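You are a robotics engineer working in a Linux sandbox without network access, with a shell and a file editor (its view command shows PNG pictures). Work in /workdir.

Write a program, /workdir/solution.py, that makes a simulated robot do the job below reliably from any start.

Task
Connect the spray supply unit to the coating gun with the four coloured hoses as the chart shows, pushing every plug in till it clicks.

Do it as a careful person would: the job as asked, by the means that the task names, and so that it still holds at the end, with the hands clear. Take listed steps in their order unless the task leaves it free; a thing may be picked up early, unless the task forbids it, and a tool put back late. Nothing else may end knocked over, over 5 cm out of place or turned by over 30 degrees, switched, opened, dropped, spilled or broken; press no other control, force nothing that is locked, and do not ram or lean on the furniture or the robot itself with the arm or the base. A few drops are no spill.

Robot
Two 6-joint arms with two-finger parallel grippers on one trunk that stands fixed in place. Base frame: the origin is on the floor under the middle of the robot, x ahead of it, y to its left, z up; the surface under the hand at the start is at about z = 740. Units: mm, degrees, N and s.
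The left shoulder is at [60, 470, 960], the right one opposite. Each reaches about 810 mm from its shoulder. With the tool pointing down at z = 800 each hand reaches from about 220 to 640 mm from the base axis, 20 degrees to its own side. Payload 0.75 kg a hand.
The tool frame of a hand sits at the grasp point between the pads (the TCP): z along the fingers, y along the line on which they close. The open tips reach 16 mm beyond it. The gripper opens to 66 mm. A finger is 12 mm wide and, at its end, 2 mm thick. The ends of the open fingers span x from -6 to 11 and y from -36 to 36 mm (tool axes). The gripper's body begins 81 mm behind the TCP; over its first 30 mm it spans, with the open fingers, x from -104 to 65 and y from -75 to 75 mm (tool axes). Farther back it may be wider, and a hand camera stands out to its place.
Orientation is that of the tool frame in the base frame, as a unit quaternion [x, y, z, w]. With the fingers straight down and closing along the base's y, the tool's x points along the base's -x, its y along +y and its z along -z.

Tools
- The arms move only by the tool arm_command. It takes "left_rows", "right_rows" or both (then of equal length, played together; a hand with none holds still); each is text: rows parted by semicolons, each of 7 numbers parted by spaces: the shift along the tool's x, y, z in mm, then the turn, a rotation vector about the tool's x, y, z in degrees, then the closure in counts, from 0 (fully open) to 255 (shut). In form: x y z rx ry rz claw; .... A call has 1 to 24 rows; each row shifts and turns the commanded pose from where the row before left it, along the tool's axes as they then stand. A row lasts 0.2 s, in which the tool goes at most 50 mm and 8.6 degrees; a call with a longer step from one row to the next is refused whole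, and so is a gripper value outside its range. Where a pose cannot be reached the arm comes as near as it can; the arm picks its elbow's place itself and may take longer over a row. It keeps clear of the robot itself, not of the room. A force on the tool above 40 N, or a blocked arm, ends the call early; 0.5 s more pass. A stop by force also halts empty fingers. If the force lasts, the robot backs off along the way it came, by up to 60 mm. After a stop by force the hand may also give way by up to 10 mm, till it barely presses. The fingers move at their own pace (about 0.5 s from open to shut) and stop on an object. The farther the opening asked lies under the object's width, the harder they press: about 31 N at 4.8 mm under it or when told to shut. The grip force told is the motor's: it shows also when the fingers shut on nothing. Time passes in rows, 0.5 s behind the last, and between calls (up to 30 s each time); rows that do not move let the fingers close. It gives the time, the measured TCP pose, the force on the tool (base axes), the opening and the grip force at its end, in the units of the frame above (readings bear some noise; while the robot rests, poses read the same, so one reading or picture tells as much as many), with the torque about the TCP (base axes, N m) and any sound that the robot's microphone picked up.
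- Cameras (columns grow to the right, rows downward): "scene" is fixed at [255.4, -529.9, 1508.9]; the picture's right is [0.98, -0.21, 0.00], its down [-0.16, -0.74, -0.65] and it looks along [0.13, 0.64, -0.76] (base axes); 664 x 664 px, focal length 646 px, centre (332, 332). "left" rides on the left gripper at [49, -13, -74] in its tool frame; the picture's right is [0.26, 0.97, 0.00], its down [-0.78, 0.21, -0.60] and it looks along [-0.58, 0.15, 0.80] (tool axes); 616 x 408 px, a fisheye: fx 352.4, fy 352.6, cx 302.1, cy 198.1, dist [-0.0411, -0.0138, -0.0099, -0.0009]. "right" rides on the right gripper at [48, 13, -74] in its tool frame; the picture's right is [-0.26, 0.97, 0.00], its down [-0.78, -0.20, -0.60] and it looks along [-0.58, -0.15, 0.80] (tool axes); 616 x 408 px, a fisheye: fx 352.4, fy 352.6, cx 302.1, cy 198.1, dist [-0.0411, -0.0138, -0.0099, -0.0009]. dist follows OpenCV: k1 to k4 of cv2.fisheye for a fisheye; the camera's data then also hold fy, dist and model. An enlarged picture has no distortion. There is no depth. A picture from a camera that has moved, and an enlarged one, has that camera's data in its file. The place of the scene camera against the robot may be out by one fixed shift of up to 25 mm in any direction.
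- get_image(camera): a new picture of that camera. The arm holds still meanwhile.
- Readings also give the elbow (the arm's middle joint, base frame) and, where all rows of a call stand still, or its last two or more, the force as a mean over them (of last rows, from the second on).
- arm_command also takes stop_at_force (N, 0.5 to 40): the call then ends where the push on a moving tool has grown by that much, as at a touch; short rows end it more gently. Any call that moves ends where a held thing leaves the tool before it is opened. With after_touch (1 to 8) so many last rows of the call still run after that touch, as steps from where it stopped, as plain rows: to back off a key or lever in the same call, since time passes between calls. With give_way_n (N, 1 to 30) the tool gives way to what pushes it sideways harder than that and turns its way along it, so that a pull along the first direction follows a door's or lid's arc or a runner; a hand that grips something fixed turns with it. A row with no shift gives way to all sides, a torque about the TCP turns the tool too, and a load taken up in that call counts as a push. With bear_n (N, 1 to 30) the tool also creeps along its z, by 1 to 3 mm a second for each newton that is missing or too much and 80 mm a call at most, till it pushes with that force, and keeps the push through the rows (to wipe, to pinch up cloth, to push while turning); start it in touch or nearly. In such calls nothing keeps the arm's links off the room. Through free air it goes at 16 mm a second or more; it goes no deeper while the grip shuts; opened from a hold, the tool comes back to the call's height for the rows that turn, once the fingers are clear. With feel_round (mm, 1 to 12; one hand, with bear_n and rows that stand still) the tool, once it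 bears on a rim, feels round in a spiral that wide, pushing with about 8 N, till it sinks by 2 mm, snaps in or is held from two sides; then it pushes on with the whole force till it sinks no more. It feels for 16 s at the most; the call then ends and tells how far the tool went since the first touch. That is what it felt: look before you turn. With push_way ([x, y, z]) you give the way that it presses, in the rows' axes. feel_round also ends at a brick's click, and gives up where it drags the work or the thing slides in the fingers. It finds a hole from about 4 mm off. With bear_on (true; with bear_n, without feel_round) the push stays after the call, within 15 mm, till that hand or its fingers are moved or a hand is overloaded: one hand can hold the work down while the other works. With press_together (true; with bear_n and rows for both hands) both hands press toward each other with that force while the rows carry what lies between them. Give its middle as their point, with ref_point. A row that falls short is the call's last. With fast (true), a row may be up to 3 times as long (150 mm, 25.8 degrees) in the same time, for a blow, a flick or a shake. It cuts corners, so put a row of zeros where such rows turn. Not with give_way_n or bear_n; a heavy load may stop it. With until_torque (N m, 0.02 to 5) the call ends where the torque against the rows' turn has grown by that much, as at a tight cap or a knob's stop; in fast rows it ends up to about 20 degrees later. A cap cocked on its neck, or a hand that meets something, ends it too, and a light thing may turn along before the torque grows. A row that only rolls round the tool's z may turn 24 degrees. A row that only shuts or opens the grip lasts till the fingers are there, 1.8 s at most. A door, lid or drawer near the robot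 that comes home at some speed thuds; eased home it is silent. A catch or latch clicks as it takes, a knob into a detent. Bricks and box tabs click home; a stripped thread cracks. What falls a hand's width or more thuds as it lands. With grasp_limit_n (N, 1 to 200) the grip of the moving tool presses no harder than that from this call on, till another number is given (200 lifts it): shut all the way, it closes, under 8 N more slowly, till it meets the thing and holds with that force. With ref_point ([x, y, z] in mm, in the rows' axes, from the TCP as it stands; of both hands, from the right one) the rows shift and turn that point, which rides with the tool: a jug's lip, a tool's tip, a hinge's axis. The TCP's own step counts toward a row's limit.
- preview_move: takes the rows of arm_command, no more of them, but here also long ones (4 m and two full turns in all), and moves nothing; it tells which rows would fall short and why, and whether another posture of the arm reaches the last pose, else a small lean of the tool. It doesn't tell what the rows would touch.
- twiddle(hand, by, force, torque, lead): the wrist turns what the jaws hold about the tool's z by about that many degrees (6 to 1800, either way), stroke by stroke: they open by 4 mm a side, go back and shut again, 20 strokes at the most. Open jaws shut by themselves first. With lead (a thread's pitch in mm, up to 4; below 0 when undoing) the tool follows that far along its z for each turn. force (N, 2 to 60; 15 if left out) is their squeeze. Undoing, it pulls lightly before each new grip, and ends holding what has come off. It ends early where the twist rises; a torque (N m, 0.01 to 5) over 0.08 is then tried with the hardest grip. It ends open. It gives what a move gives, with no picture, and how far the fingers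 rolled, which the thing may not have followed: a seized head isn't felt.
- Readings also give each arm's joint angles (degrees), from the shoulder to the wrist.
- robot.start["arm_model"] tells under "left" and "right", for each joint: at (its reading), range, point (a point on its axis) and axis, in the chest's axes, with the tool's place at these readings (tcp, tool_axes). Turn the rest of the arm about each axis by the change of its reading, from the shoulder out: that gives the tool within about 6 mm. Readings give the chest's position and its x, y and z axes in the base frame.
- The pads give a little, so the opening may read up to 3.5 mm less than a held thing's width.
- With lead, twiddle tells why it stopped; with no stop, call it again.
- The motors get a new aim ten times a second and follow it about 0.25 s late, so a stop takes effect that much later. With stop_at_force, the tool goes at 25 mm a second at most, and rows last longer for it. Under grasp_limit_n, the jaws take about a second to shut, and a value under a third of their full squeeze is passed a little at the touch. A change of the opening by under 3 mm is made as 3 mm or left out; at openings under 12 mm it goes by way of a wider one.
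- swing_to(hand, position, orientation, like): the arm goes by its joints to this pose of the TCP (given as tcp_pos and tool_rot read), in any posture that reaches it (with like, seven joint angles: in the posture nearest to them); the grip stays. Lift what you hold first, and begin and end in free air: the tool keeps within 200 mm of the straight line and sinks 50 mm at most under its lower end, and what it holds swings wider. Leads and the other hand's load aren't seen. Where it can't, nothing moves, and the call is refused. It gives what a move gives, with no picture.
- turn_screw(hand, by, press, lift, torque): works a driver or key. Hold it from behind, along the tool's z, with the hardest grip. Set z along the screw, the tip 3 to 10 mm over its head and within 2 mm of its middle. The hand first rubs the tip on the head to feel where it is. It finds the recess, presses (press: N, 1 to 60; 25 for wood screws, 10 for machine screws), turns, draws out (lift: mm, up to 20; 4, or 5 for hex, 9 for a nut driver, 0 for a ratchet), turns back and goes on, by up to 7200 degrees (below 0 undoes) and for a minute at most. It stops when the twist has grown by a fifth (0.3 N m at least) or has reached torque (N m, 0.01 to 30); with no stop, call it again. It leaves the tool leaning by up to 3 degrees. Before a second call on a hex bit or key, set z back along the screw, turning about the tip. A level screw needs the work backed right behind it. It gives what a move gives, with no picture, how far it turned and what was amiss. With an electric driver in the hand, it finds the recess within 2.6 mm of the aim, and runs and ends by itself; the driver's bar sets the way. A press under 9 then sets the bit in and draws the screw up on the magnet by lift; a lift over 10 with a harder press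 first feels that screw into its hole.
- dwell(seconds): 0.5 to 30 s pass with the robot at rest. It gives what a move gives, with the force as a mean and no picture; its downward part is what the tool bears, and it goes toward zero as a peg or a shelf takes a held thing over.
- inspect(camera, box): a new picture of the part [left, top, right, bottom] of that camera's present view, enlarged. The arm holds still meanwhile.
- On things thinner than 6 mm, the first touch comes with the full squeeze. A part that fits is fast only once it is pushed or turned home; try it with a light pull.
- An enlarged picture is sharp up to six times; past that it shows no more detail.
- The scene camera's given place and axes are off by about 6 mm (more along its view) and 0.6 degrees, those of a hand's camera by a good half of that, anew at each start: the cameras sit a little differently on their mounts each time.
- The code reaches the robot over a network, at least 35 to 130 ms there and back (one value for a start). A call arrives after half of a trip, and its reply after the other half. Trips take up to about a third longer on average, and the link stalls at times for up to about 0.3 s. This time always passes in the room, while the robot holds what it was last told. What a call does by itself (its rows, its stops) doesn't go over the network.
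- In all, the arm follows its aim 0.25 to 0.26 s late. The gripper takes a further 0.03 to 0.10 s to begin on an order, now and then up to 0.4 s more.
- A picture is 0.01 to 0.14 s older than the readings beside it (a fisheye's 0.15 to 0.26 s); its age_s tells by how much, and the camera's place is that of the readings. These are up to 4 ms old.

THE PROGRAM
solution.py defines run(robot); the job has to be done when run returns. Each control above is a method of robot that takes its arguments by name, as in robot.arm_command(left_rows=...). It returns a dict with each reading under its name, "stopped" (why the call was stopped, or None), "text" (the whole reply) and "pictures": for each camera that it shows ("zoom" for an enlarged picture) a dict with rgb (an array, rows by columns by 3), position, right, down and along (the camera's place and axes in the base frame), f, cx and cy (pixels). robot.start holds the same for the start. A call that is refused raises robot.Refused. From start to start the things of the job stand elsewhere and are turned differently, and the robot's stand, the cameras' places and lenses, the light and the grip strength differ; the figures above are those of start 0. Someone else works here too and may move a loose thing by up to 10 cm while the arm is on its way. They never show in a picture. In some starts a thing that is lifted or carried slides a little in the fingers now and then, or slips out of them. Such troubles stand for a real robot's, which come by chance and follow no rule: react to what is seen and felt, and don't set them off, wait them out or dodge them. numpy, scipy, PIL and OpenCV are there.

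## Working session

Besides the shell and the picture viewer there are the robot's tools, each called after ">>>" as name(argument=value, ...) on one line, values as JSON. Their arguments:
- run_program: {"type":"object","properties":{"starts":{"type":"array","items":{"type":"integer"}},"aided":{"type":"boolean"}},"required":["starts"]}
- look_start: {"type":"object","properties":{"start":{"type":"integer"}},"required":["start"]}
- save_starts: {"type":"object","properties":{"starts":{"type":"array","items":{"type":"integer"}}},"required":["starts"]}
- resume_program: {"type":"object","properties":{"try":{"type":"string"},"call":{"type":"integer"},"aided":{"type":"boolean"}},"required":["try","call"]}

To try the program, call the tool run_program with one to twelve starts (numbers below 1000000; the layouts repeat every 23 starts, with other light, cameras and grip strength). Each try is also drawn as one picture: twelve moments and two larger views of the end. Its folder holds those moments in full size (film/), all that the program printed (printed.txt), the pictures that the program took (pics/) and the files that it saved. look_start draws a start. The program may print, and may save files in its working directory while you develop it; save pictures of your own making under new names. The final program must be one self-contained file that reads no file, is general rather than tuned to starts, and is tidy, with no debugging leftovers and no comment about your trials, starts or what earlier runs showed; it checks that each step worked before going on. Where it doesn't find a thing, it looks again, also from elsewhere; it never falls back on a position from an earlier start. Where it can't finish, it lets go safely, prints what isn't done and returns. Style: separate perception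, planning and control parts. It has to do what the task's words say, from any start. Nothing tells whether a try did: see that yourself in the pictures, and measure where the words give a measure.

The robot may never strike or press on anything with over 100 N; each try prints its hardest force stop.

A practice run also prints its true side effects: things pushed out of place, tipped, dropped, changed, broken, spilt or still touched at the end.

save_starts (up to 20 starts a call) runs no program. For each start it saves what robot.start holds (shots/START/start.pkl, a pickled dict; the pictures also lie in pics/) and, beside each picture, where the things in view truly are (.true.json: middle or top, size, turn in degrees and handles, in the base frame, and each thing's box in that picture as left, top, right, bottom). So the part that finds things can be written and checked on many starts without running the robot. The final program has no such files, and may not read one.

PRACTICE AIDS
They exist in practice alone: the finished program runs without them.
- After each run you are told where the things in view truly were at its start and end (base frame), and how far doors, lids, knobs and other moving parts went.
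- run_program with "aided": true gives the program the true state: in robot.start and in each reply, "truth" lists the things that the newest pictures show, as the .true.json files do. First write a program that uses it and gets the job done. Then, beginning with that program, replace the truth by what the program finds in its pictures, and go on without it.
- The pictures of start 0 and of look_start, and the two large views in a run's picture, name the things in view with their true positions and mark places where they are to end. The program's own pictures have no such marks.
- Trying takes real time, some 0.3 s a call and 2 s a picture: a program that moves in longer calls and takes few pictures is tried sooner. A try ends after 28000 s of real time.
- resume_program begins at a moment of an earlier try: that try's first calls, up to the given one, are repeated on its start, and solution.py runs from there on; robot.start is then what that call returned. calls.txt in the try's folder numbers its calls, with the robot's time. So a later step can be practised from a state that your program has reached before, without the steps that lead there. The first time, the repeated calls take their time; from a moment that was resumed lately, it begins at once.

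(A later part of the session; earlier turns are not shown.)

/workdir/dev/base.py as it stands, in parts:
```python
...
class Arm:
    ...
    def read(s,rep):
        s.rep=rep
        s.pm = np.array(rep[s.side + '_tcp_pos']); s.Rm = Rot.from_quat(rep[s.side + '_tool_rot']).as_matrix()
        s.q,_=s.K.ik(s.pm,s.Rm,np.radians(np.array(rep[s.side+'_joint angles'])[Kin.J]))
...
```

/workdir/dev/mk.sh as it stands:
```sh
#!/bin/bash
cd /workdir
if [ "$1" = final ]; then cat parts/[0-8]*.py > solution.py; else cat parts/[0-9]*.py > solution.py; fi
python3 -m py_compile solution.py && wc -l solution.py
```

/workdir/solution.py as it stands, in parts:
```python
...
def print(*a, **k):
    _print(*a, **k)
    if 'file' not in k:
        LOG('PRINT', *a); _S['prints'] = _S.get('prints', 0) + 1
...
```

```bash
cd /workdir; cat parts/00_head.py parts/10_vision.py parts/11_chart.py
```

```text
"""Connects the spray supply unit to the coating gun with four hoses, as the chart shows.

The file has three parts. Perception finds sockets, plugs and the chart in the pictures of the hand
cameras. Planning chooses hands, grasps and paths. Control moves the arms and checks every step.
Lengths are in mm and angles in degrees.
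"""
import copy
import itertools
import re
from contextlib import suppress
from dataclasses import dataclass, field, replace
from functools import cached_property, partial

import cv2
import numpy as np
from scipy.optimize import least_squares
from scipy.spatial.transform import Rotation

# The bench and the two units. The units face the robot; each has a row of four sockets.
TABLE = 740.0
TABLE_DEPTH = 250.0  # in front of the units
SOCKET_Z = TABLE + 50.5
SOCKET_PITCH = 46.0
RING_RADIUS = {'supply': 10.3, 'gun': 10.12}  # the ring's dark rim shows only on the light face
UNIT_HALF_WIDTH = 107.0
UNIT_DEPTH = 110.0
UNIT_HEIGHT = {'supply': 110.0, 'gun': 90.0}
UNIT_TOP_LOAD = {'supply': (12.0, 125.0), 'gun': (15.0, 135.0)}  # gauges, gun: set back by, height
OUTWARD = {'supply': 1, 'gun': -1}  # the way along y that leads away from the other unit
LABEL_SIZE = {'supply': (45.0, 15.0), 'gun': (26.0, 25.0)}

# The chart leans back behind the units. Each of its bars joins two fields that name sockets.
CHART_LEAN = 19.0
FIELD_SIZE = {'supply': (150.0, 52.0), 'gun': (80.0, 52.0)}

# A plug, in its own frame: the origin is the middle of the hexagon, x points to the tip.
HEX_RADIUS = 8.5
HEX_HALF = 12.8
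PLUG_HALF = 23.0
FERRULE_END = 4.25
SEAT = 10.8  # from the middle of a plug that is home to the front of the socket's ring
HOSE_LENGTH = 470.0
HOSE_REACH = 390.0  # along the table, from a socket to the loose end of its hose
VIVID = ('blue', 'yellow', 'red')  # the fourth hose is white

# How a loose plug may lie: the height of its middle, and how far its tip dips. Its hose can hold it up.
FLAT, NOSE_DOWN = (HEX_RADIUS, 0), (14, 30)
ON_TABLE = [FLAT, NOSE_DOWN, (17, 12), (27, 15)]
ALOFT = list(itertools.product(range(40, 141, 10), range(-60, 41, 20)))  # dragged onto other hoses, or onto a unit

# The gripper, in the tool frame.
TIP_Z = 16.0
TIP_X = (-1.3, 9.0)
FULL_OPENING = 66.0

X_AXIS, Y_AXIS, Z_AXIS = np.eye(3)


def unit_vector(v):
    return v / np.maximum(np.linalg.norm(v, axis=-1, keepdims=True), 1e-9)


def turn(vector):
    return Rotation.from_rotvec(vector, degrees=True).as_matrix()


def turn_of(matrix):
    return Rotation.from_matrix(matrix).as_rotvec(degrees=True)


def grid(*axes):
    return np.stack(np.meshgrid(*axes, indexing='ij'), -1).reshape(-1, len(axes)).astype(float)


@dataclass(frozen=True, eq=False)
class Pose:
    """A place and an orientation, or a stack of them."""
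    p: np.ndarray
    R: np.ndarray = field(default_factory=lambda: np.eye(3))

    def __matmul__(self, other):
        return Pose(self.p + other.p @ self.R.T, self.R @ other.R)

    def inverse(self):
        return Pose(-self.p @ self.R, self.R.T)

    def place(self, points):
        return points @ np.swapaxes(self.R, -1, -2) + (self.p if self.p.ndim == 1 else self.p[:, None])

    def local(self, points):
        return (points - self.p) @ self.R

    def shifted(self, by):
        return Pose(self.p + by, self.R)

    def varied(self, change):
        """The pose after a shift, then a yaw, pitch and roll, all in its own axes."""
        change = np.asarray(change, float)
        return self @ Pose(change[..., :3], Rotation.from_euler('ZYX', change[..., 3:], degrees=True).as_matrix())

    @property
    def heading(self):
        return np.degrees(np.arctan2(self.R[1, 0], self.R[0, 0]))

    @property
    def tilt(self):
        return np.degrees(np.arcsin(self.R[2, 0]))


@dataclass(frozen=True, eq=False)
class Box:
    """A block whose sides lie along the base axes."""
    low: np.ndarray
    high: np.ndarray

    def distance(self, points):
        gap = np.maximum(self.low - points, points - self.high)
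        return np.linalg.norm(np.maximum(gap, 0), axis=-1) + np.minimum(gap.max(-1), 0)

    def planes(self, margin=0.0):
        return np.vstack([np.eye(3), -np.eye(3)]), np.r_[self.high, -self.low] + margin


# ======================================================================================================
# Perception
# ======================================================================================================

def ramp(value, low, high):
    return np.clip((value - low) / (high - low), 0, 1)


def sample(image, pixels):
    """The image's values at these pixels, which may come in an array of any shape."""
    flat = pixels.reshape(-1, 2).astype(np.float32)
    padded = np.resize(flat, (len(flat) // 1000 + 1, 1000, 2)) if len(flat) else np.zeros((1, 1, 2), np.float32)
    values = cv2.remap(image, padded, None, cv2.INTER_LINEAR, borderMode=cv2.BORDER_REPLICATE)
    return values.reshape(-1, *image.shape[2:])[:len(flat)].reshape(pixels.shape[:-1] + image.shape[2:])


def hidden_by(planes, eye, points):
    """Whether the line from the eye to each point passes through the convex body inside the planes."""
    normals, offsets = planes
    room = offsets - normals @ eye
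    rate = (points - eye) @ normals.T
    at = room / np.where(np.abs(rate) < 1e-9, 1e-9, rate)
    return np.where(rate < 0, at, 0).max(-1).clip(0) < np.where(rate >= 0, at, 1).min(-1).clip(None, 1)


def finger_planes(opening, side, margin):
    """One finger as a wedge, in the tool frame; side is +1 or -1."""
    normals = np.array([[0, 0, 1], [0, -side, -0.105], [0, side, 0.46], [-1, 0, 0.39], [1, 0, 0.34], [1, 0, 0],
                        [0, 0, -1]])
    at_tip = np.array([0, -opening / 2, opening / 2 + 2, -TIP_X[0], TIP_X[1], TIP_X[1] + 13, TIP_Z + 62])
    return normals, at_tip + normals[:, 2] * TIP_Z + margin


class View:
    """A picture of a hand camera, with the poses of that camera and of its hand."""

    def __init__(self, picture, hand, mount, opening, joints=None, cast=1.0):
        self.picture, self.hand, self.mount, self.opening = picture, hand, mount, opening
        self.joints, self.cast = joints, cast
        self.size = np.array(picture['rgb'].shape[1::-1])
        self.camera = hand @ mount
        self.eye = self.camera.p
        self.focal = np.array([picture['f'], picture.get('fy', picture['f'])])
        self.centre = np.array([picture['cx'], picture['cy']])
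        self.bend = np.r_[picture['dist'][::-1], 1] if picture.get('model') == 'fisheye' else None

    def project(self, points):
        local = self.camera.local(points)
        if self.bend is None:
            return local[..., :2] / np.maximum(local[..., 2:], 1) * self.focal + self.centre
        angle = np.minimum(np.arctan2(np.hypot(local[..., :1], local[..., 1:2]), local[..., 2:]), 1.3)
        return unit_vector(local[..., :2]) * angle * np.polyval(self.bend, angle ** 2) * self.focal + self.centre

    def ray(self, pixels):
        flat = (np.asarray(pixels, float) - self.centre) / self.focal
        angle = radius = np.linalg.norm(flat, axis=-1, keepdims=True)
        if self.bend is None:
            angle = np.arctan(radius)
        else:
            for _ in range(8):
                angle = np.minimum(radius / np.polyval(self.bend, angle ** 2), 1.3)
        return np.concatenate([unit_vector(flat) * np.sin(angle), np.cos(angle)], -1) @ self.camera.R.T

    def at_height(self, pixels, z):
        ray = self.ray(pixels)
        return self.eye + ray * (z - self.eye[2]) / np.minimum(ray[..., 2:], -1e-3)

    def scale(self, point):
        """Pixels to a millimetre at the point."""
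        return self.focal[0] / np.linalg.norm(point - self.eye)

    def shows(self, points, boxes=(), margin=1.0):
        """Whether each point is in the picture, and not behind a finger or one of the boxes."""
        pixels = self.project(points)
        seen = ((pixels > 2) & (pixels < self.size - 3)).all(-1)
        for side in (1, -1):
            seen &= ~hidden_by(finger_planes(self.opening, side, margin), self.mount.p, self.hand.local(points))
        for box in boxes:
            seen &= ~hidden_by(box.planes(), self.eye, points)
        return seen

    @cached_property
    def rgb(self):
        balanced = np.minimum(self.picture['rgb'] / self.cast, 255 / np.max(self.cast))
        return cv2.GaussianBlur(balanced.astype(np.float32), (0, 0), 0.7)

    @cached_property
    def tone(self):
        return cv2.GaussianBlur(np.sqrt(self.picture['rgb'].astype(np.float32) / 255 + 0.02), (0, 0), 1.0)

    @cached_property
    def goldness(self):
        red, green, blue = cv2.split(self.rgb)
        return (np.minimum(red, green) - blue) / (green + 20)

    @cached_property
    def colours(self):
        """For each hose colour, how much each pixel looks like it, from 0 to 1. Brass counts as yellow."""
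        red, green, blue = cv2.split(self.rgb)
        darkest = np.minimum(np.minimum(red, green), blue)
        glare = ramp(darkest, 105, 130)
        yellower, redder = np.minimum(red, green) - blue, red - np.maximum(green, blue)
        maps = {'yellow': np.maximum(ramp(self.goldness, 0.2, 0.42), glare * ramp(yellower, 30, 48))
                * ramp(green / (red + 1), 0.45, 0.6),
                'red': np.maximum(ramp(redder / (red + 20), 0.25, 0.42), glare * ramp(redder, 17, 30)),
                'blue': np.maximum(ramp((blue - np.maximum(green, 1.25 * red)) / (blue + 20), 0.1, 0.25),
                                   glare * ramp(blue - red, 15, 27) * ramp(blue - green, 5, 15))}
        tint = 1 - darkest / (np.maximum(np.maximum(red, green), blue) + 1)
        size = int(np.clip(36 * self.focal[0] / (self.eye[2] - TABLE), 15, 401))
        ground = cv2.morphologyEx(darkest, cv2.MORPH_OPEN, np.ones((size, size), np.uint8))
        ground = np.maximum(ground, 0.75 * np.median(darkest[green > 1.12 * red + 3].tolist() or [80]))
        maps['white'] = (ramp(darkest / ground, 1.15, 1.45) * ramp(tint, 0.24, 0.15) * ramp(green / (red + 1), 1.2, 1.1)
                         * (1 - np.maximum(maps['red'], maps['blue'])))
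        return maps


def colour_cast(view):
    """The camera's gain in each colour against green, from the grey of the fingers."""
    pixels = grid(*(np.arange(10, side - 10, 4) for side in view.size))
    grey = sample(view.rgb, pixels[~view.shows(view.eye + 300 * view.ray(pixels), margin=-3)]) + 1
    return np.median(grey / grey[:, 1:2], axis=0) ** 0.8


# ----- Fitting outlines to the edges in a picture

def line(start, end, count):
    """Points along a straight edge, clear of its ends, with their tangents."""
    start, end = np.asarray(start, float), np.asarray(end, float)
    along = np.linspace(0.1, 0.9, count)[:, None]
    return np.hstack([start + along * (end - start), np.tile(unit_vector(end - start), (count, 1))])


def arc(centre, radius, first, second, angles):
    """Points along a circle, with their tangents."""
    cos, sin = np.cos(np.radians(angles))[:, None], np.sin(np.radians(angles))[:, None]
    return np.hstack([centre + radius * (cos * first + sin * second), cos * second - sin * first])


def projected_outline(view, pose, outline):
    pixels = view.project(pose.place(outline[:, :3]))
    along = unit_vector(view.project(pose.place(outline[:, :3] + 0.1 * outline[:, 3:])) - pixels)
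    return pixels, along[..., ::-1] * [-1, 1]


def nearest_edges(image, pixels, normals, reach, faint):
    """How far along each normal the likeliest edge lies, in pixels, and its strength from 0 to 1."""
    steps = np.arange(-reach - 2, reach + 2.01, 0.5)
    tangents = normals[:, None, ::-1] * [1, -1]
    rows = pixels[:, None] + normals[:, None] * steps[:, None]
    values = sum(sample(image, rows + side * tangents) for side in (-2, 0, 2)) / 3
    rise = np.linalg.norm(values[:, 6:] - values[:, :-6], axis=2)
    offsets = (steps[6:] + steps[:-6])[1:-1] / 2
    before, here, after = rise[:, :-2], rise[:, 1:-1], rise[:, 2:]
    strength = ((here >= before) & (here >= after)) * here ** 2 / (here ** 2 + faint ** 2)
    best = np.arange(len(pixels)), (strength * np.exp(-(offsets / reach) ** 2)).argmax(1)
    bend = np.minimum(before[best] - 2 * here[best] + after[best], -1e-6)
    return offsets[best[1]] + np.clip(0.25 * (before[best] - after[best]) / bend, -0.5, 0.5), strength[best]


def fit_outline(view, outline_at, prior, spread, change, reaches, faint=0.035):
    """Moves an outline onto the picture's edges.

    The pose is the prior after a change (see Pose.varied) whose parts are expected within spread.
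    outline_at(pose) gives the edges that can be seen; reaches tells how far to look in each round, in mm.
    An edge with the contrast faint counts half. Returns the pose and the share of the outline that lies on edges.
    """
    change, spread = np.array(change, float), np.array(spread, float)
    scale = view.scale(prior.p)
    support = 0.0
    for reach in np.maximum(np.array(reaches) * scale, 1.5):
        outline = outline_at(prior.varied(change))
        if len(outline) < 12:
            return prior, 0.0
        pixels, normals = projected_outline(view, prior.varied(change), outline)
        offsets, strength = nearest_edges(view.tone, pixels, normals, reach, faint)
        targets = pixels + normals * offsets[:, None]
        noise = max(reach / 4, 0.5)
        for _ in range(4):
            nudged = prior.varied(change + np.vstack([np.zeros(6), 0.01 * np.eye(6)]))
            misses = ((view.project(nudged.place(outline[:, :3])) - targets) * normals).sum(-1) / noise
            slopes = (misses[1:] - misses[0]) / 0.01
            weights = 0.5 * strength / (1 + misses[0] ** 2)
            change -= np.linalg.solve((slopes * weights) @ slopes.T + np.diag(spread ** -2),
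                                      (slopes * weights) @ misses[0] + change / spread ** 2)
        support = np.mean(strength * np.exp(-(misses[0] * noise / max(0.15 * scale, 1.0)) ** 2))
    return prior.varied(change), support


# ----- The camera's place on the hand

def fingertip_outline(opening, side):
    """The edges of the fingertips that the camera sees; it sits on the side -side of the tool's y."""
    (front, back), half = TIP_X, opening / 2
    edges = [line((back, side * half, TIP_Z), (back + 6.3, side * half, TIP_Z - 20), 10),
             line((back, -side * (half + 1), TIP_Z), (back + 4.4, -side * (half + 2.4), TIP_Z - 14), 10)]
    for y in (half, -half):
        edges += [line((back, y, TIP_Z), (front, y, TIP_Z), 8),
                  line((front, y, TIP_Z), (front - 2.8, y, TIP_Z - 14), 10)]
    return np.vstack(edges)


def measure_mount(views):
    """The camera's true pose in the tool frame, from where the open fingertips show in views in that frame."""
    first = views[0]
    outline = fingertip_outline(first.opening, -np.sign(first.mount.p[1]))
    across, along = np.arange(-9, 9.1, 0.75), np.arange(-19.5, 19.6, 1.5)
    shifts = grid(across, across, along) @ first.mount.R.T
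    normals = projected_outline(first, first.hand, outline)[1]
< truncated lines 332-351 >
...gs(view, centre, half_size, hidden=nothing):
    """The brass rings of the sockets, as points in the upright plane through centre, the clearest first."""
    ys, zs = (np.arange(-half, half + 0.1) for half in half_size)
    points = centre + grid([0], ys, zs).reshape(len(ys), len(zs), 3)
    seen = view.shows(points) & ~hidden(points)
    pixels = view.project(points)
    gold, light = sample(view.goldness, pixels).clip(0, 0.6), sample(view.tone[..., 0], pixels)
    radius = np.hypot(*np.mgrid[-18:19, -18:19])

    def mean(image, inner, outer):
        kernel = ((radius >= inner) & (radius <= outer)).astype(np.float32)
        share, total = (cv2.filter2D(part.astype(np.float32), -1, kernel / kernel.sum(), borderType=cv2.BORDER_CONSTANT)
                        for part in (seen, image * seen))
        return total / np.maximum(share, 1e-3), share

    (hole, hole_seen), (ring, ring_seen) = mean(light, 0, 2.3), mean(light, 5.5, 9)
    score = (mean(gold, 5.5, 9)[0] - mean(gold, 14, 17)[0]) * (0.4 + ramp(hole / (ring + 0.01), 1, 0.5))
    score = (score * (hole < 0.97 * ring) * (hole_seen > 0.5) * (ring_seen > 0.5)).astype(np.float32)
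    peaks = (score > 0.11) & (score == cv2.dilate(score, np.ones((25, 25), np.uint8)))
    return points[peaks][np.argsort(-score[peaks])]


def fit_ring(view, guess, radius, spread, hidden=nothing):
    """The middle of a socket's ring, ranged by its size, and how well the ring's outline fits."""
    circle = arc(np.zeros(3), radius, Y_AXIS, Z_AXIS, np.arange(0, 360, 3.0))

    def outline_at(pose):
        points = pose.place(circle[:, :3])
        return circle[view.shows(points) & ~hidden(points)]

    pose, support = fit_outline(view, outline_at, Pose(guess), [*spread, 1, 1, 0.1], np.zeros(6),
                                [2, 1.4, 1, 0.7, 0.6], faint=0.15)
    return pose.p, support


# ----- Plugs

def lying(place, heading):
    return Pose(np.array(place, float), turn([0, 0, heading]))


def is_aloft(plug):
    return plug.p[2] > TABLE + 35


def postured(view, plug, posture):
    """The plug in another posture, where the view shows it in the same place."""
    height, dip = posture
    return lying(view.at_height(view.project(plug.p), TABLE + height), plug.heading).varied([0, 0, 0, 0, dip, 0])


def rolled_to(plug, up):
    """The plug's frame, rolled about its axis so that its z points as nearly as may be that way."""
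    axis = plug.R[:, 0]
    side = unit_vector(np.cross(up, axis))
    return Pose(plug.p, np.c_[axis, side, np.cross(axis, side)])


def round_plug(plug, margin):
    """The corners of a block round the plug."""
    return plug.place(grid([-1, 1], [-1, 1], [-1, 1]) * [PLUG_HALF + margin, HEX_RADIUS + margin, margin / 2])


def behind_plug(view, plug):
    """A test for whether the plug hides points from the view."""
    half = np.array([PLUG_HALF - 4, HEX_RADIUS, HEX_RADIUS])
    planes = Box(-half - 8 * X_AXIS, half - 5 * X_AXIS).planes(0.7)
    return lambda points: hidden_by(planes, plug.local(view.eye), plug.local(points))


def plug_match(view, colour, poses, boxes=()):
    """How well the picture's colours fit a plug in each of a stack of poses, from about 0 to 1."""
    axis, sight = poses.R[:, :, 0], unit_vector(poses.p - view.eye)
    side = np.cross(axis, sight)
    sin = np.linalg.norm(side, axis=1, keepdims=True).clip(0.25, 1)
    side, bulge = side / sin, np.sqrt(1 - sin ** 2) / sin
    from_behind = (axis * sight).sum(1, keepdims=True) > 0

    def seen_as(name, along, across):
        along = np.broadcast_to(along, (len(axis), np.shape(along)[-1]))
        points = (poses.p[:, None, None] + along[:, :, None, None] * axis[:, None, None]
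                  + np.array(across)[:, None] * side[:, None, None]).reshape(len(axis), -1, 3)
        seen = view.shows(points, boxes, margin=0.5)
        values = sample(view.colours[name], view.project(points))
        return ((values * seen).sum(1) + 0.3) / (seen.sum(1) + 0.6), seen.mean(1)

    front = HEX_HALF + 6.5 * bulge
    rear = np.where(from_behind, -HEX_HALF + 7.5 * bulge, -HEX_HALF - 6.5 * bulge)
    body, shown = seen_as(colour, rear + 2 + np.linspace(0, 1, 6) * (front - rear - 4), [-5.5, -2.5, 0, 2.5, 5.5])
    beside = seen_as(colour, np.linspace(-9, 11, 5), [-11.5, -10, 10, 11.5])[0]
    ahead = seen_as(colour, front + np.array([2.5, 5]) / sin, [-6, -4.5, 4.5, 6])[0]
    neck = seen_as(colour, np.minimum(rear, -HEX_HALF - 5 * bulge) - [5, 8], [-8.5, -7.5, 7.5, 8.5])[0]
    ferrule = seen_as('yellow', np.minimum(rear, -HEX_HALF + 3 * bulge) - [2.5, 4.5, 6.5], [-2.5, 0, 2.5])[0]
    hose = seen_as(colour, np.array([-27, -31, -35]), [-2, 0, 2])[0]
    return (body * (0.4 + 0.4 * ferrule + 0.2 * hose) - 0.4 * beside - 0.3 * ahead - 0.1 * neck) * ramp(shown, 0.3, 0.7)


def best_match(view, colour, prior, spread, boxes=(), rounds=5):
    """Narrows a random search round the prior. Returns the best change (see Pose.varied) and its match."""
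    rng = np.random.default_rng(0)
    spread = np.array(spread, float)
    middle, width = np.zeros(6), spread
    for _ in range(rounds):
        changes = middle + width * rng.standard_normal((300, 6))
        scores = plug_match(view, colour, prior.varied(changes), boxes) - 0.01 * ((changes / spread) ** 2).sum(1)
        elite = changes[np.argsort(-scores)[:25]]
        middle, width = elite.mean(0), elite.std(0) + 0.08 * spread
    return middle, plug_match(view, colour, prior.varied(middle[None]), boxes)[0]


def plug_places(view, colour, height):
    """Where the colour shows as thick as a plug at this height, the thickest first, and how far it extends there."""
    thickness = cv2.distanceTransform((view.colours[colour] > 0.5).astype(np.uint8), cv2.DIST_L2, 5)
    thickness = cv2.GaussianBlur(thickness, (0, 0), 1.5)
    rows, columns = np.nonzero((thickness > 2) & (thickness == cv2.dilate(thickness, np.ones((7, 7), np.uint8))))
    places = view.at_height(np.c_[columns, rows], TABLE + height)
    ranges = np.linalg.norm(places - view.eye, axis=1)
    radii = thickness[rows, columns] * ranges / view.focal[0]
    with_brass = (np.maximum(view.colours[colour], view.colours['yellow']) > 0.4).astype(np.uint8)
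    _, parts, sizes, _ = cv2.connectedComponentsWithStats(cv2.dilate(with_brass, np.ones((3, 3), np.uint8)))
    spans = sizes[parts[rows, columns]][:, [cv2.CC_STAT_WIDTH, cv2.CC_STAT_HEIGHT]].max(1) * ranges / view.focal[0]
    likely = (radii > 4.6) & (radii < 15) & (ranges < 2 * (view.eye[2] - TABLE) + 60)
    order = np.argsort(-radii[likely])
    return places[likely][order], spans[likely][order]


def find_plugs(view, colour, boxes, area, aloft):
    """The plugs of this colour in the area, on the table or also aloft, roughly: (pose, match), the clearest first."""
    found = []
    for height, dip in [FLAT, NOSE_DOWN] + [(height, 0) for height in range(40, 141, 20) if aloft]:
        doubt, shortest = (0, 0) if (height, dip) == FLAT else (0.15, 45)  # rare; only its hose tells it from a nut
        places, spans = plug_places(view, colour, height)
        starts = grid(np.arange(-8, 9, 4), np.arange(-8, 9, 4), [0], np.arange(0, 360, 15), [dip], [0])
        tried = []
        for place in places[view.shows(places, boxes) & area(places) & (spans > shortest)]:
            if len(tried) == 10 or any(np.linalg.norm(place - other) < 12 for other in tried):
                continue
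            tried.append(place)
            scores = plug_match(view, colour, Pose(place).varied(starts), boxes) - doubt
            if scores.max() > 0.3:
                prior = Pose(place).varied(starts[scores.argmax()])
                change, match = best_match(view, colour, prior, [4, 3, 0.5, 10, 1, 0.1], boxes, rounds=4)
                found.append((postured(view, prior.varied(change), (height, dip)), match - doubt))
    found.sort(key=lambda plug: -plug[1])
    return [(pose, match) for k, (pose, match) in enumerate(found)
            if match > 0.55 and all(np.linalg.norm(pose.p - other.p) > 25 for other, _ in found[:k])]


def seated(socket):
    """The pose of a plug that is home in the socket."""
    return Pose(socket - SEAT * X_AXIS)


def find_in_socket(view, colour, socket, boxes):
    """Like find_plugs, for a plug that sticks in the socket, home or not."""
    prior = seated(socket - 3 * X_AXIS)
    change, match = best_match(view, colour, prior, [4, 3, 2, 4, 5, 0.1], boxes)
    return [(prior.varied(change), match)] if match > 0.55 and np.abs(change[:3]).max() < 11 else []


def plug_outline(view, pose):
    """The edges of the hexagon and of the ferrule's end that the view shows."""
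    eye = pose.local(view.eye)
    angles = np.radians(np.arange(0, 360, 60))
    corners = HEX_RADIUS * np.c_[0 * angles, np.sin(angles), np.cos(angles)]
    middles = (corners + np.roll(corners, -1, 0)) / 2
    facing = ((eye - middles) * middles).sum(1) > 0
    half = HEX_HALF * X_AXIS
    edges = []
    for k, corner in enumerate(corners):
        if facing[k] or facing[k - 1]:
            edges.append(line(corner - half, corner + half, 12))
        if facing[k]:
            edges += [line(corner + end, corners[(k + 1) % 6] + end, 7) for end in (half, -half)]
    up = unit_vector(eye * [0, 1, 1])
    edges.append(arc(-(PLUG_HALF - 0.4) * X_AXIS, FERRULE_END, up, np.cross(X_AXIS, up), np.linspace(-70, 70, 10)))
    edges = np.vstack(edges)
    return edges[view.shows(pose.place(edges[:, :3]), margin=0.4)]


def fit_plug(view, colour, prior, spread, boxes=()):
    """The exact pose of a plug near the prior, how well its edges fit and how well its colours do."""
    spread = np.r_[spread, 1e3]
    rough = best_match(view, colour, prior, np.r_[spread[:5], 0.1], boxes)[0]
    fits = []
    for start, roll in itertools.product((rough[:5], np.zeros(5)), (0, 15, 30, 45)):
        pose, support = fit_outline(view, lambda at: plug_outline(view, at), prior, spread, np.r_[start, roll],
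                                    [2.5, 2, 1.4, 1, 0.6, 0.4])
        fits.append((pose, support, plug_match(view, colour, pose.varied(np.zeros((1, 6))), boxes)[0]))
    return max(fits, key=lambda fit: fit[1] + 0.5 * fit[2])


def fit_loose_plug(view, colour, prior, spread, boxes, aloft):
    """Like fit_plug, but the plug may lie in quite another posture if its outline is unclear."""
    fits = [fit_plug(view, colour, prior, spread, boxes)]
    if fits[0][1] < (0.7 if aloft else 0.5):
        others = (fit_plug(view, colour, postured(view, prior, posture), spread, boxes)
                  for posture in ON_TABLE + (ALOFT if aloft else []))
        fits += [(plug, support, match) for plug, support, match in others if support > 0.55 and match > 0.5]
    return max(fits, key=lambda fit: fit[1])


def stand_out(view, colour, socket, boxes):
    """How far the plug stands out of its seat: infinite if the socket is empty, NaN if that is unclear."""
    fits = [fit_plug(view, colour, seated(socket - out * X_AXIS), [2.5, 2.5, 2, 2, 2], boxes) for out in (0, 4, 8)]
    plug, support, _ = max(fits, key=lambda fit: fit[1])
    if support > 0.45:
        return seated(socket).p[0] - view.at_height(view.project(plug.p), socket[2])[0]
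    return np.inf if len(find_rings(view, socket, (20, 20))) else np.nan


# ----- The chart

def rectangle(frame, size, step):
    """Rows of points over an upright rectangle round the frame's origin, in the order in which one reads."""
    ys, zs = (np.arange(side / 2, -side / 2 - 0.01, -step) for side in size)
    return frame.place(grid([0], ys, zs).reshape(len(ys), len(zs), 3).swapaxes(0, 1))


def label_points(socket, unit):
    """Points over the label above a socket."""
    return rectangle(Pose(socket + (13.5 + LABEL_SIZE[unit][1] / 2) * Z_AXIS), LABEL_SIZE[unit], 0.25)


def printed(view, points):
    return sample(view.tone[..., 1], view.project(points))


def chart_bar(view, colour, around):
    """The left and the right end of what shows of the chart's bar in this colour; or None. The chart is near around."""
    points = rectangle(Pose(around, turn([0, CHART_LEAN, 0])), (800, 220), 2.0)
    pixels = view.project(points)
    paper = sample(view.tone, pixels).min(-1)
    coloured = (sample(view.colours[colour], pixels) > 0.5) & view.shows(points)
    count, parts = cv2.connectedComponents(coloured.astype(np.uint8))
    bars = {}
    for part in (parts == k for k in range(1, count)):
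        if part.sum() > 80:
            spreads, axes = np.linalg.eigh(np.cov(points[part].T))
            thickness, length = np.sqrt(12 * spreads[1:].clip(0))
            beside = (np.roll(part, 5, 0) | np.roll(part, -5, 0)) & ~part
            if 6 < thickness < 20 and length > 3 * thickness and abs(axes[2, 2]) < 0.6:
                half = axes[:, 2] * np.sign(axes[1, 2]) * length / 2
                bars[length * np.median(paper[beside]) ** 4] = points[part].mean(0) + [half, -half]
    return bars[max(bars)] if bars else None


def chart_fields(view, unit, around):
    """For each colour whose bar shows, points over the field that names its socket on the unit."""
    bars = {colour: chart_bar(view, colour, around) for colour in VIVID}
    bars = {colour: ends[::OUTWARD[unit]] for colour, ends in bars.items() if ends is not None}
    if not bars:
        return {}
    level = [end - view.at_height(view.project(other), end[2]) for end, other in bars.values()]
    way = unit_vector(sum(each * (each @ each) for each in level))
    board = turn([0, 0, -np.degrees(np.arctan(way[0] / way[1]))]) @ turn([0, CHART_LEAN, 0])
    offset = way * (FIELD_SIZE[unit][0] / 2 - 8) + 4 * Z_AXIS
    return {colour: rectangle(Pose(end + offset, board), FIELD_SIZE[unit], 0.5) for colour, (end, _) in bars.items()}


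def likeness(print_on_chart, label):
    """How well the label, at whatever size, matches a part of the chart's print; up to 1."""
    chart, best = cv2.GaussianBlur(print_on_chart, (0, 0), 1.2), 0.0
    for scale, aspect in itertools.product(np.geomspace(0.45, 1.2, 21), (0.86, 0.93, 1, 1.07, 1.15)):
        sized = cv2.resize(label, None, fx=scale * aspect, fy=scale, interpolation=cv2.INTER_AREA)
        sized = cv2.GaussianBlur(sized, (0, 0), 1.0)
        if np.all(np.less(sized.shape, chart.shape)):
            best = max(best, cv2.matchTemplate(chart, sized, cv2.TM_CCOEFF_NORMED).max())
    return best


def read_column(view, fields, labels):
    """For each hose colour, the index of the socket whose label the chart gives for it; None if that is unclear.

    The white bar hardly shows on the paper, so the white hose gets the socket that is left over.
    """
    scores = np.array([[likeness(printed(view, points), label) for label in labels] for points in fields.values()])
    indices, (second, best) = scores.argmax(1), np.sort(scores).T[-2:]
    if best.min() < 0.72 or (best - second).min() < 0.1 or len(set(indices)) < len(fields):
        return None
    return {**dict(zip(fields, indices)), 'white': (set(range(len(labels))) - set(indices)).pop()}
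```

```bash
cd /workdir; dev/mk.sh final; awk 'length>120{print FILENAME": "FNR": "length}' solution.py; grep -n -i "debug\|trial\|start [0-9]\|layout\|TODO\|open(\|imwrite\|pickle\|truth\|earlier" solution.py; python3 - <<'E'
import ast,re
src=open('solution.py').read()
t=ast.parse(src)
names=[]
for n in ast.walk(t):
    if isinstance(n,(ast.FunctionDef,ast.ClassDef)): names.append(n.name)
for n in t.body:
    if isinstance(n,ast.Assign):
        for x in n.targets:
            for y in ast.walk(x):
                if isinstance(y,ast.Name): names.append(y.id)
    if isinstance(n,(ast.Import,ast.ImportFrom)):
        for a in n.names: names.append(a.asname or a.name)
for n in set(names):
    if len(re.findall(r'\b'+re.escape(n)+r'\b',src))<2: print('unused',n)
# unused locals / args
for f in ast.walk(t):
    if isinstance(f,ast.FunctionDef):
        st={n.id for n in ast.walk(f) if isinstance(n,ast.Name) and isinstance(n.ctx,ast.Store)}|{a.arg for a in f.args.args}
        ld={n.id for n in ast.walk(f) if isinstance(n,ast.Name) and isinstance(n.ctx,ast.Load)}
        u=st-ld-{'_','self'}
        if u: print(f.name,u)
E
```

```text
2011 solution.py
unused __matmul__
unused __str__
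```

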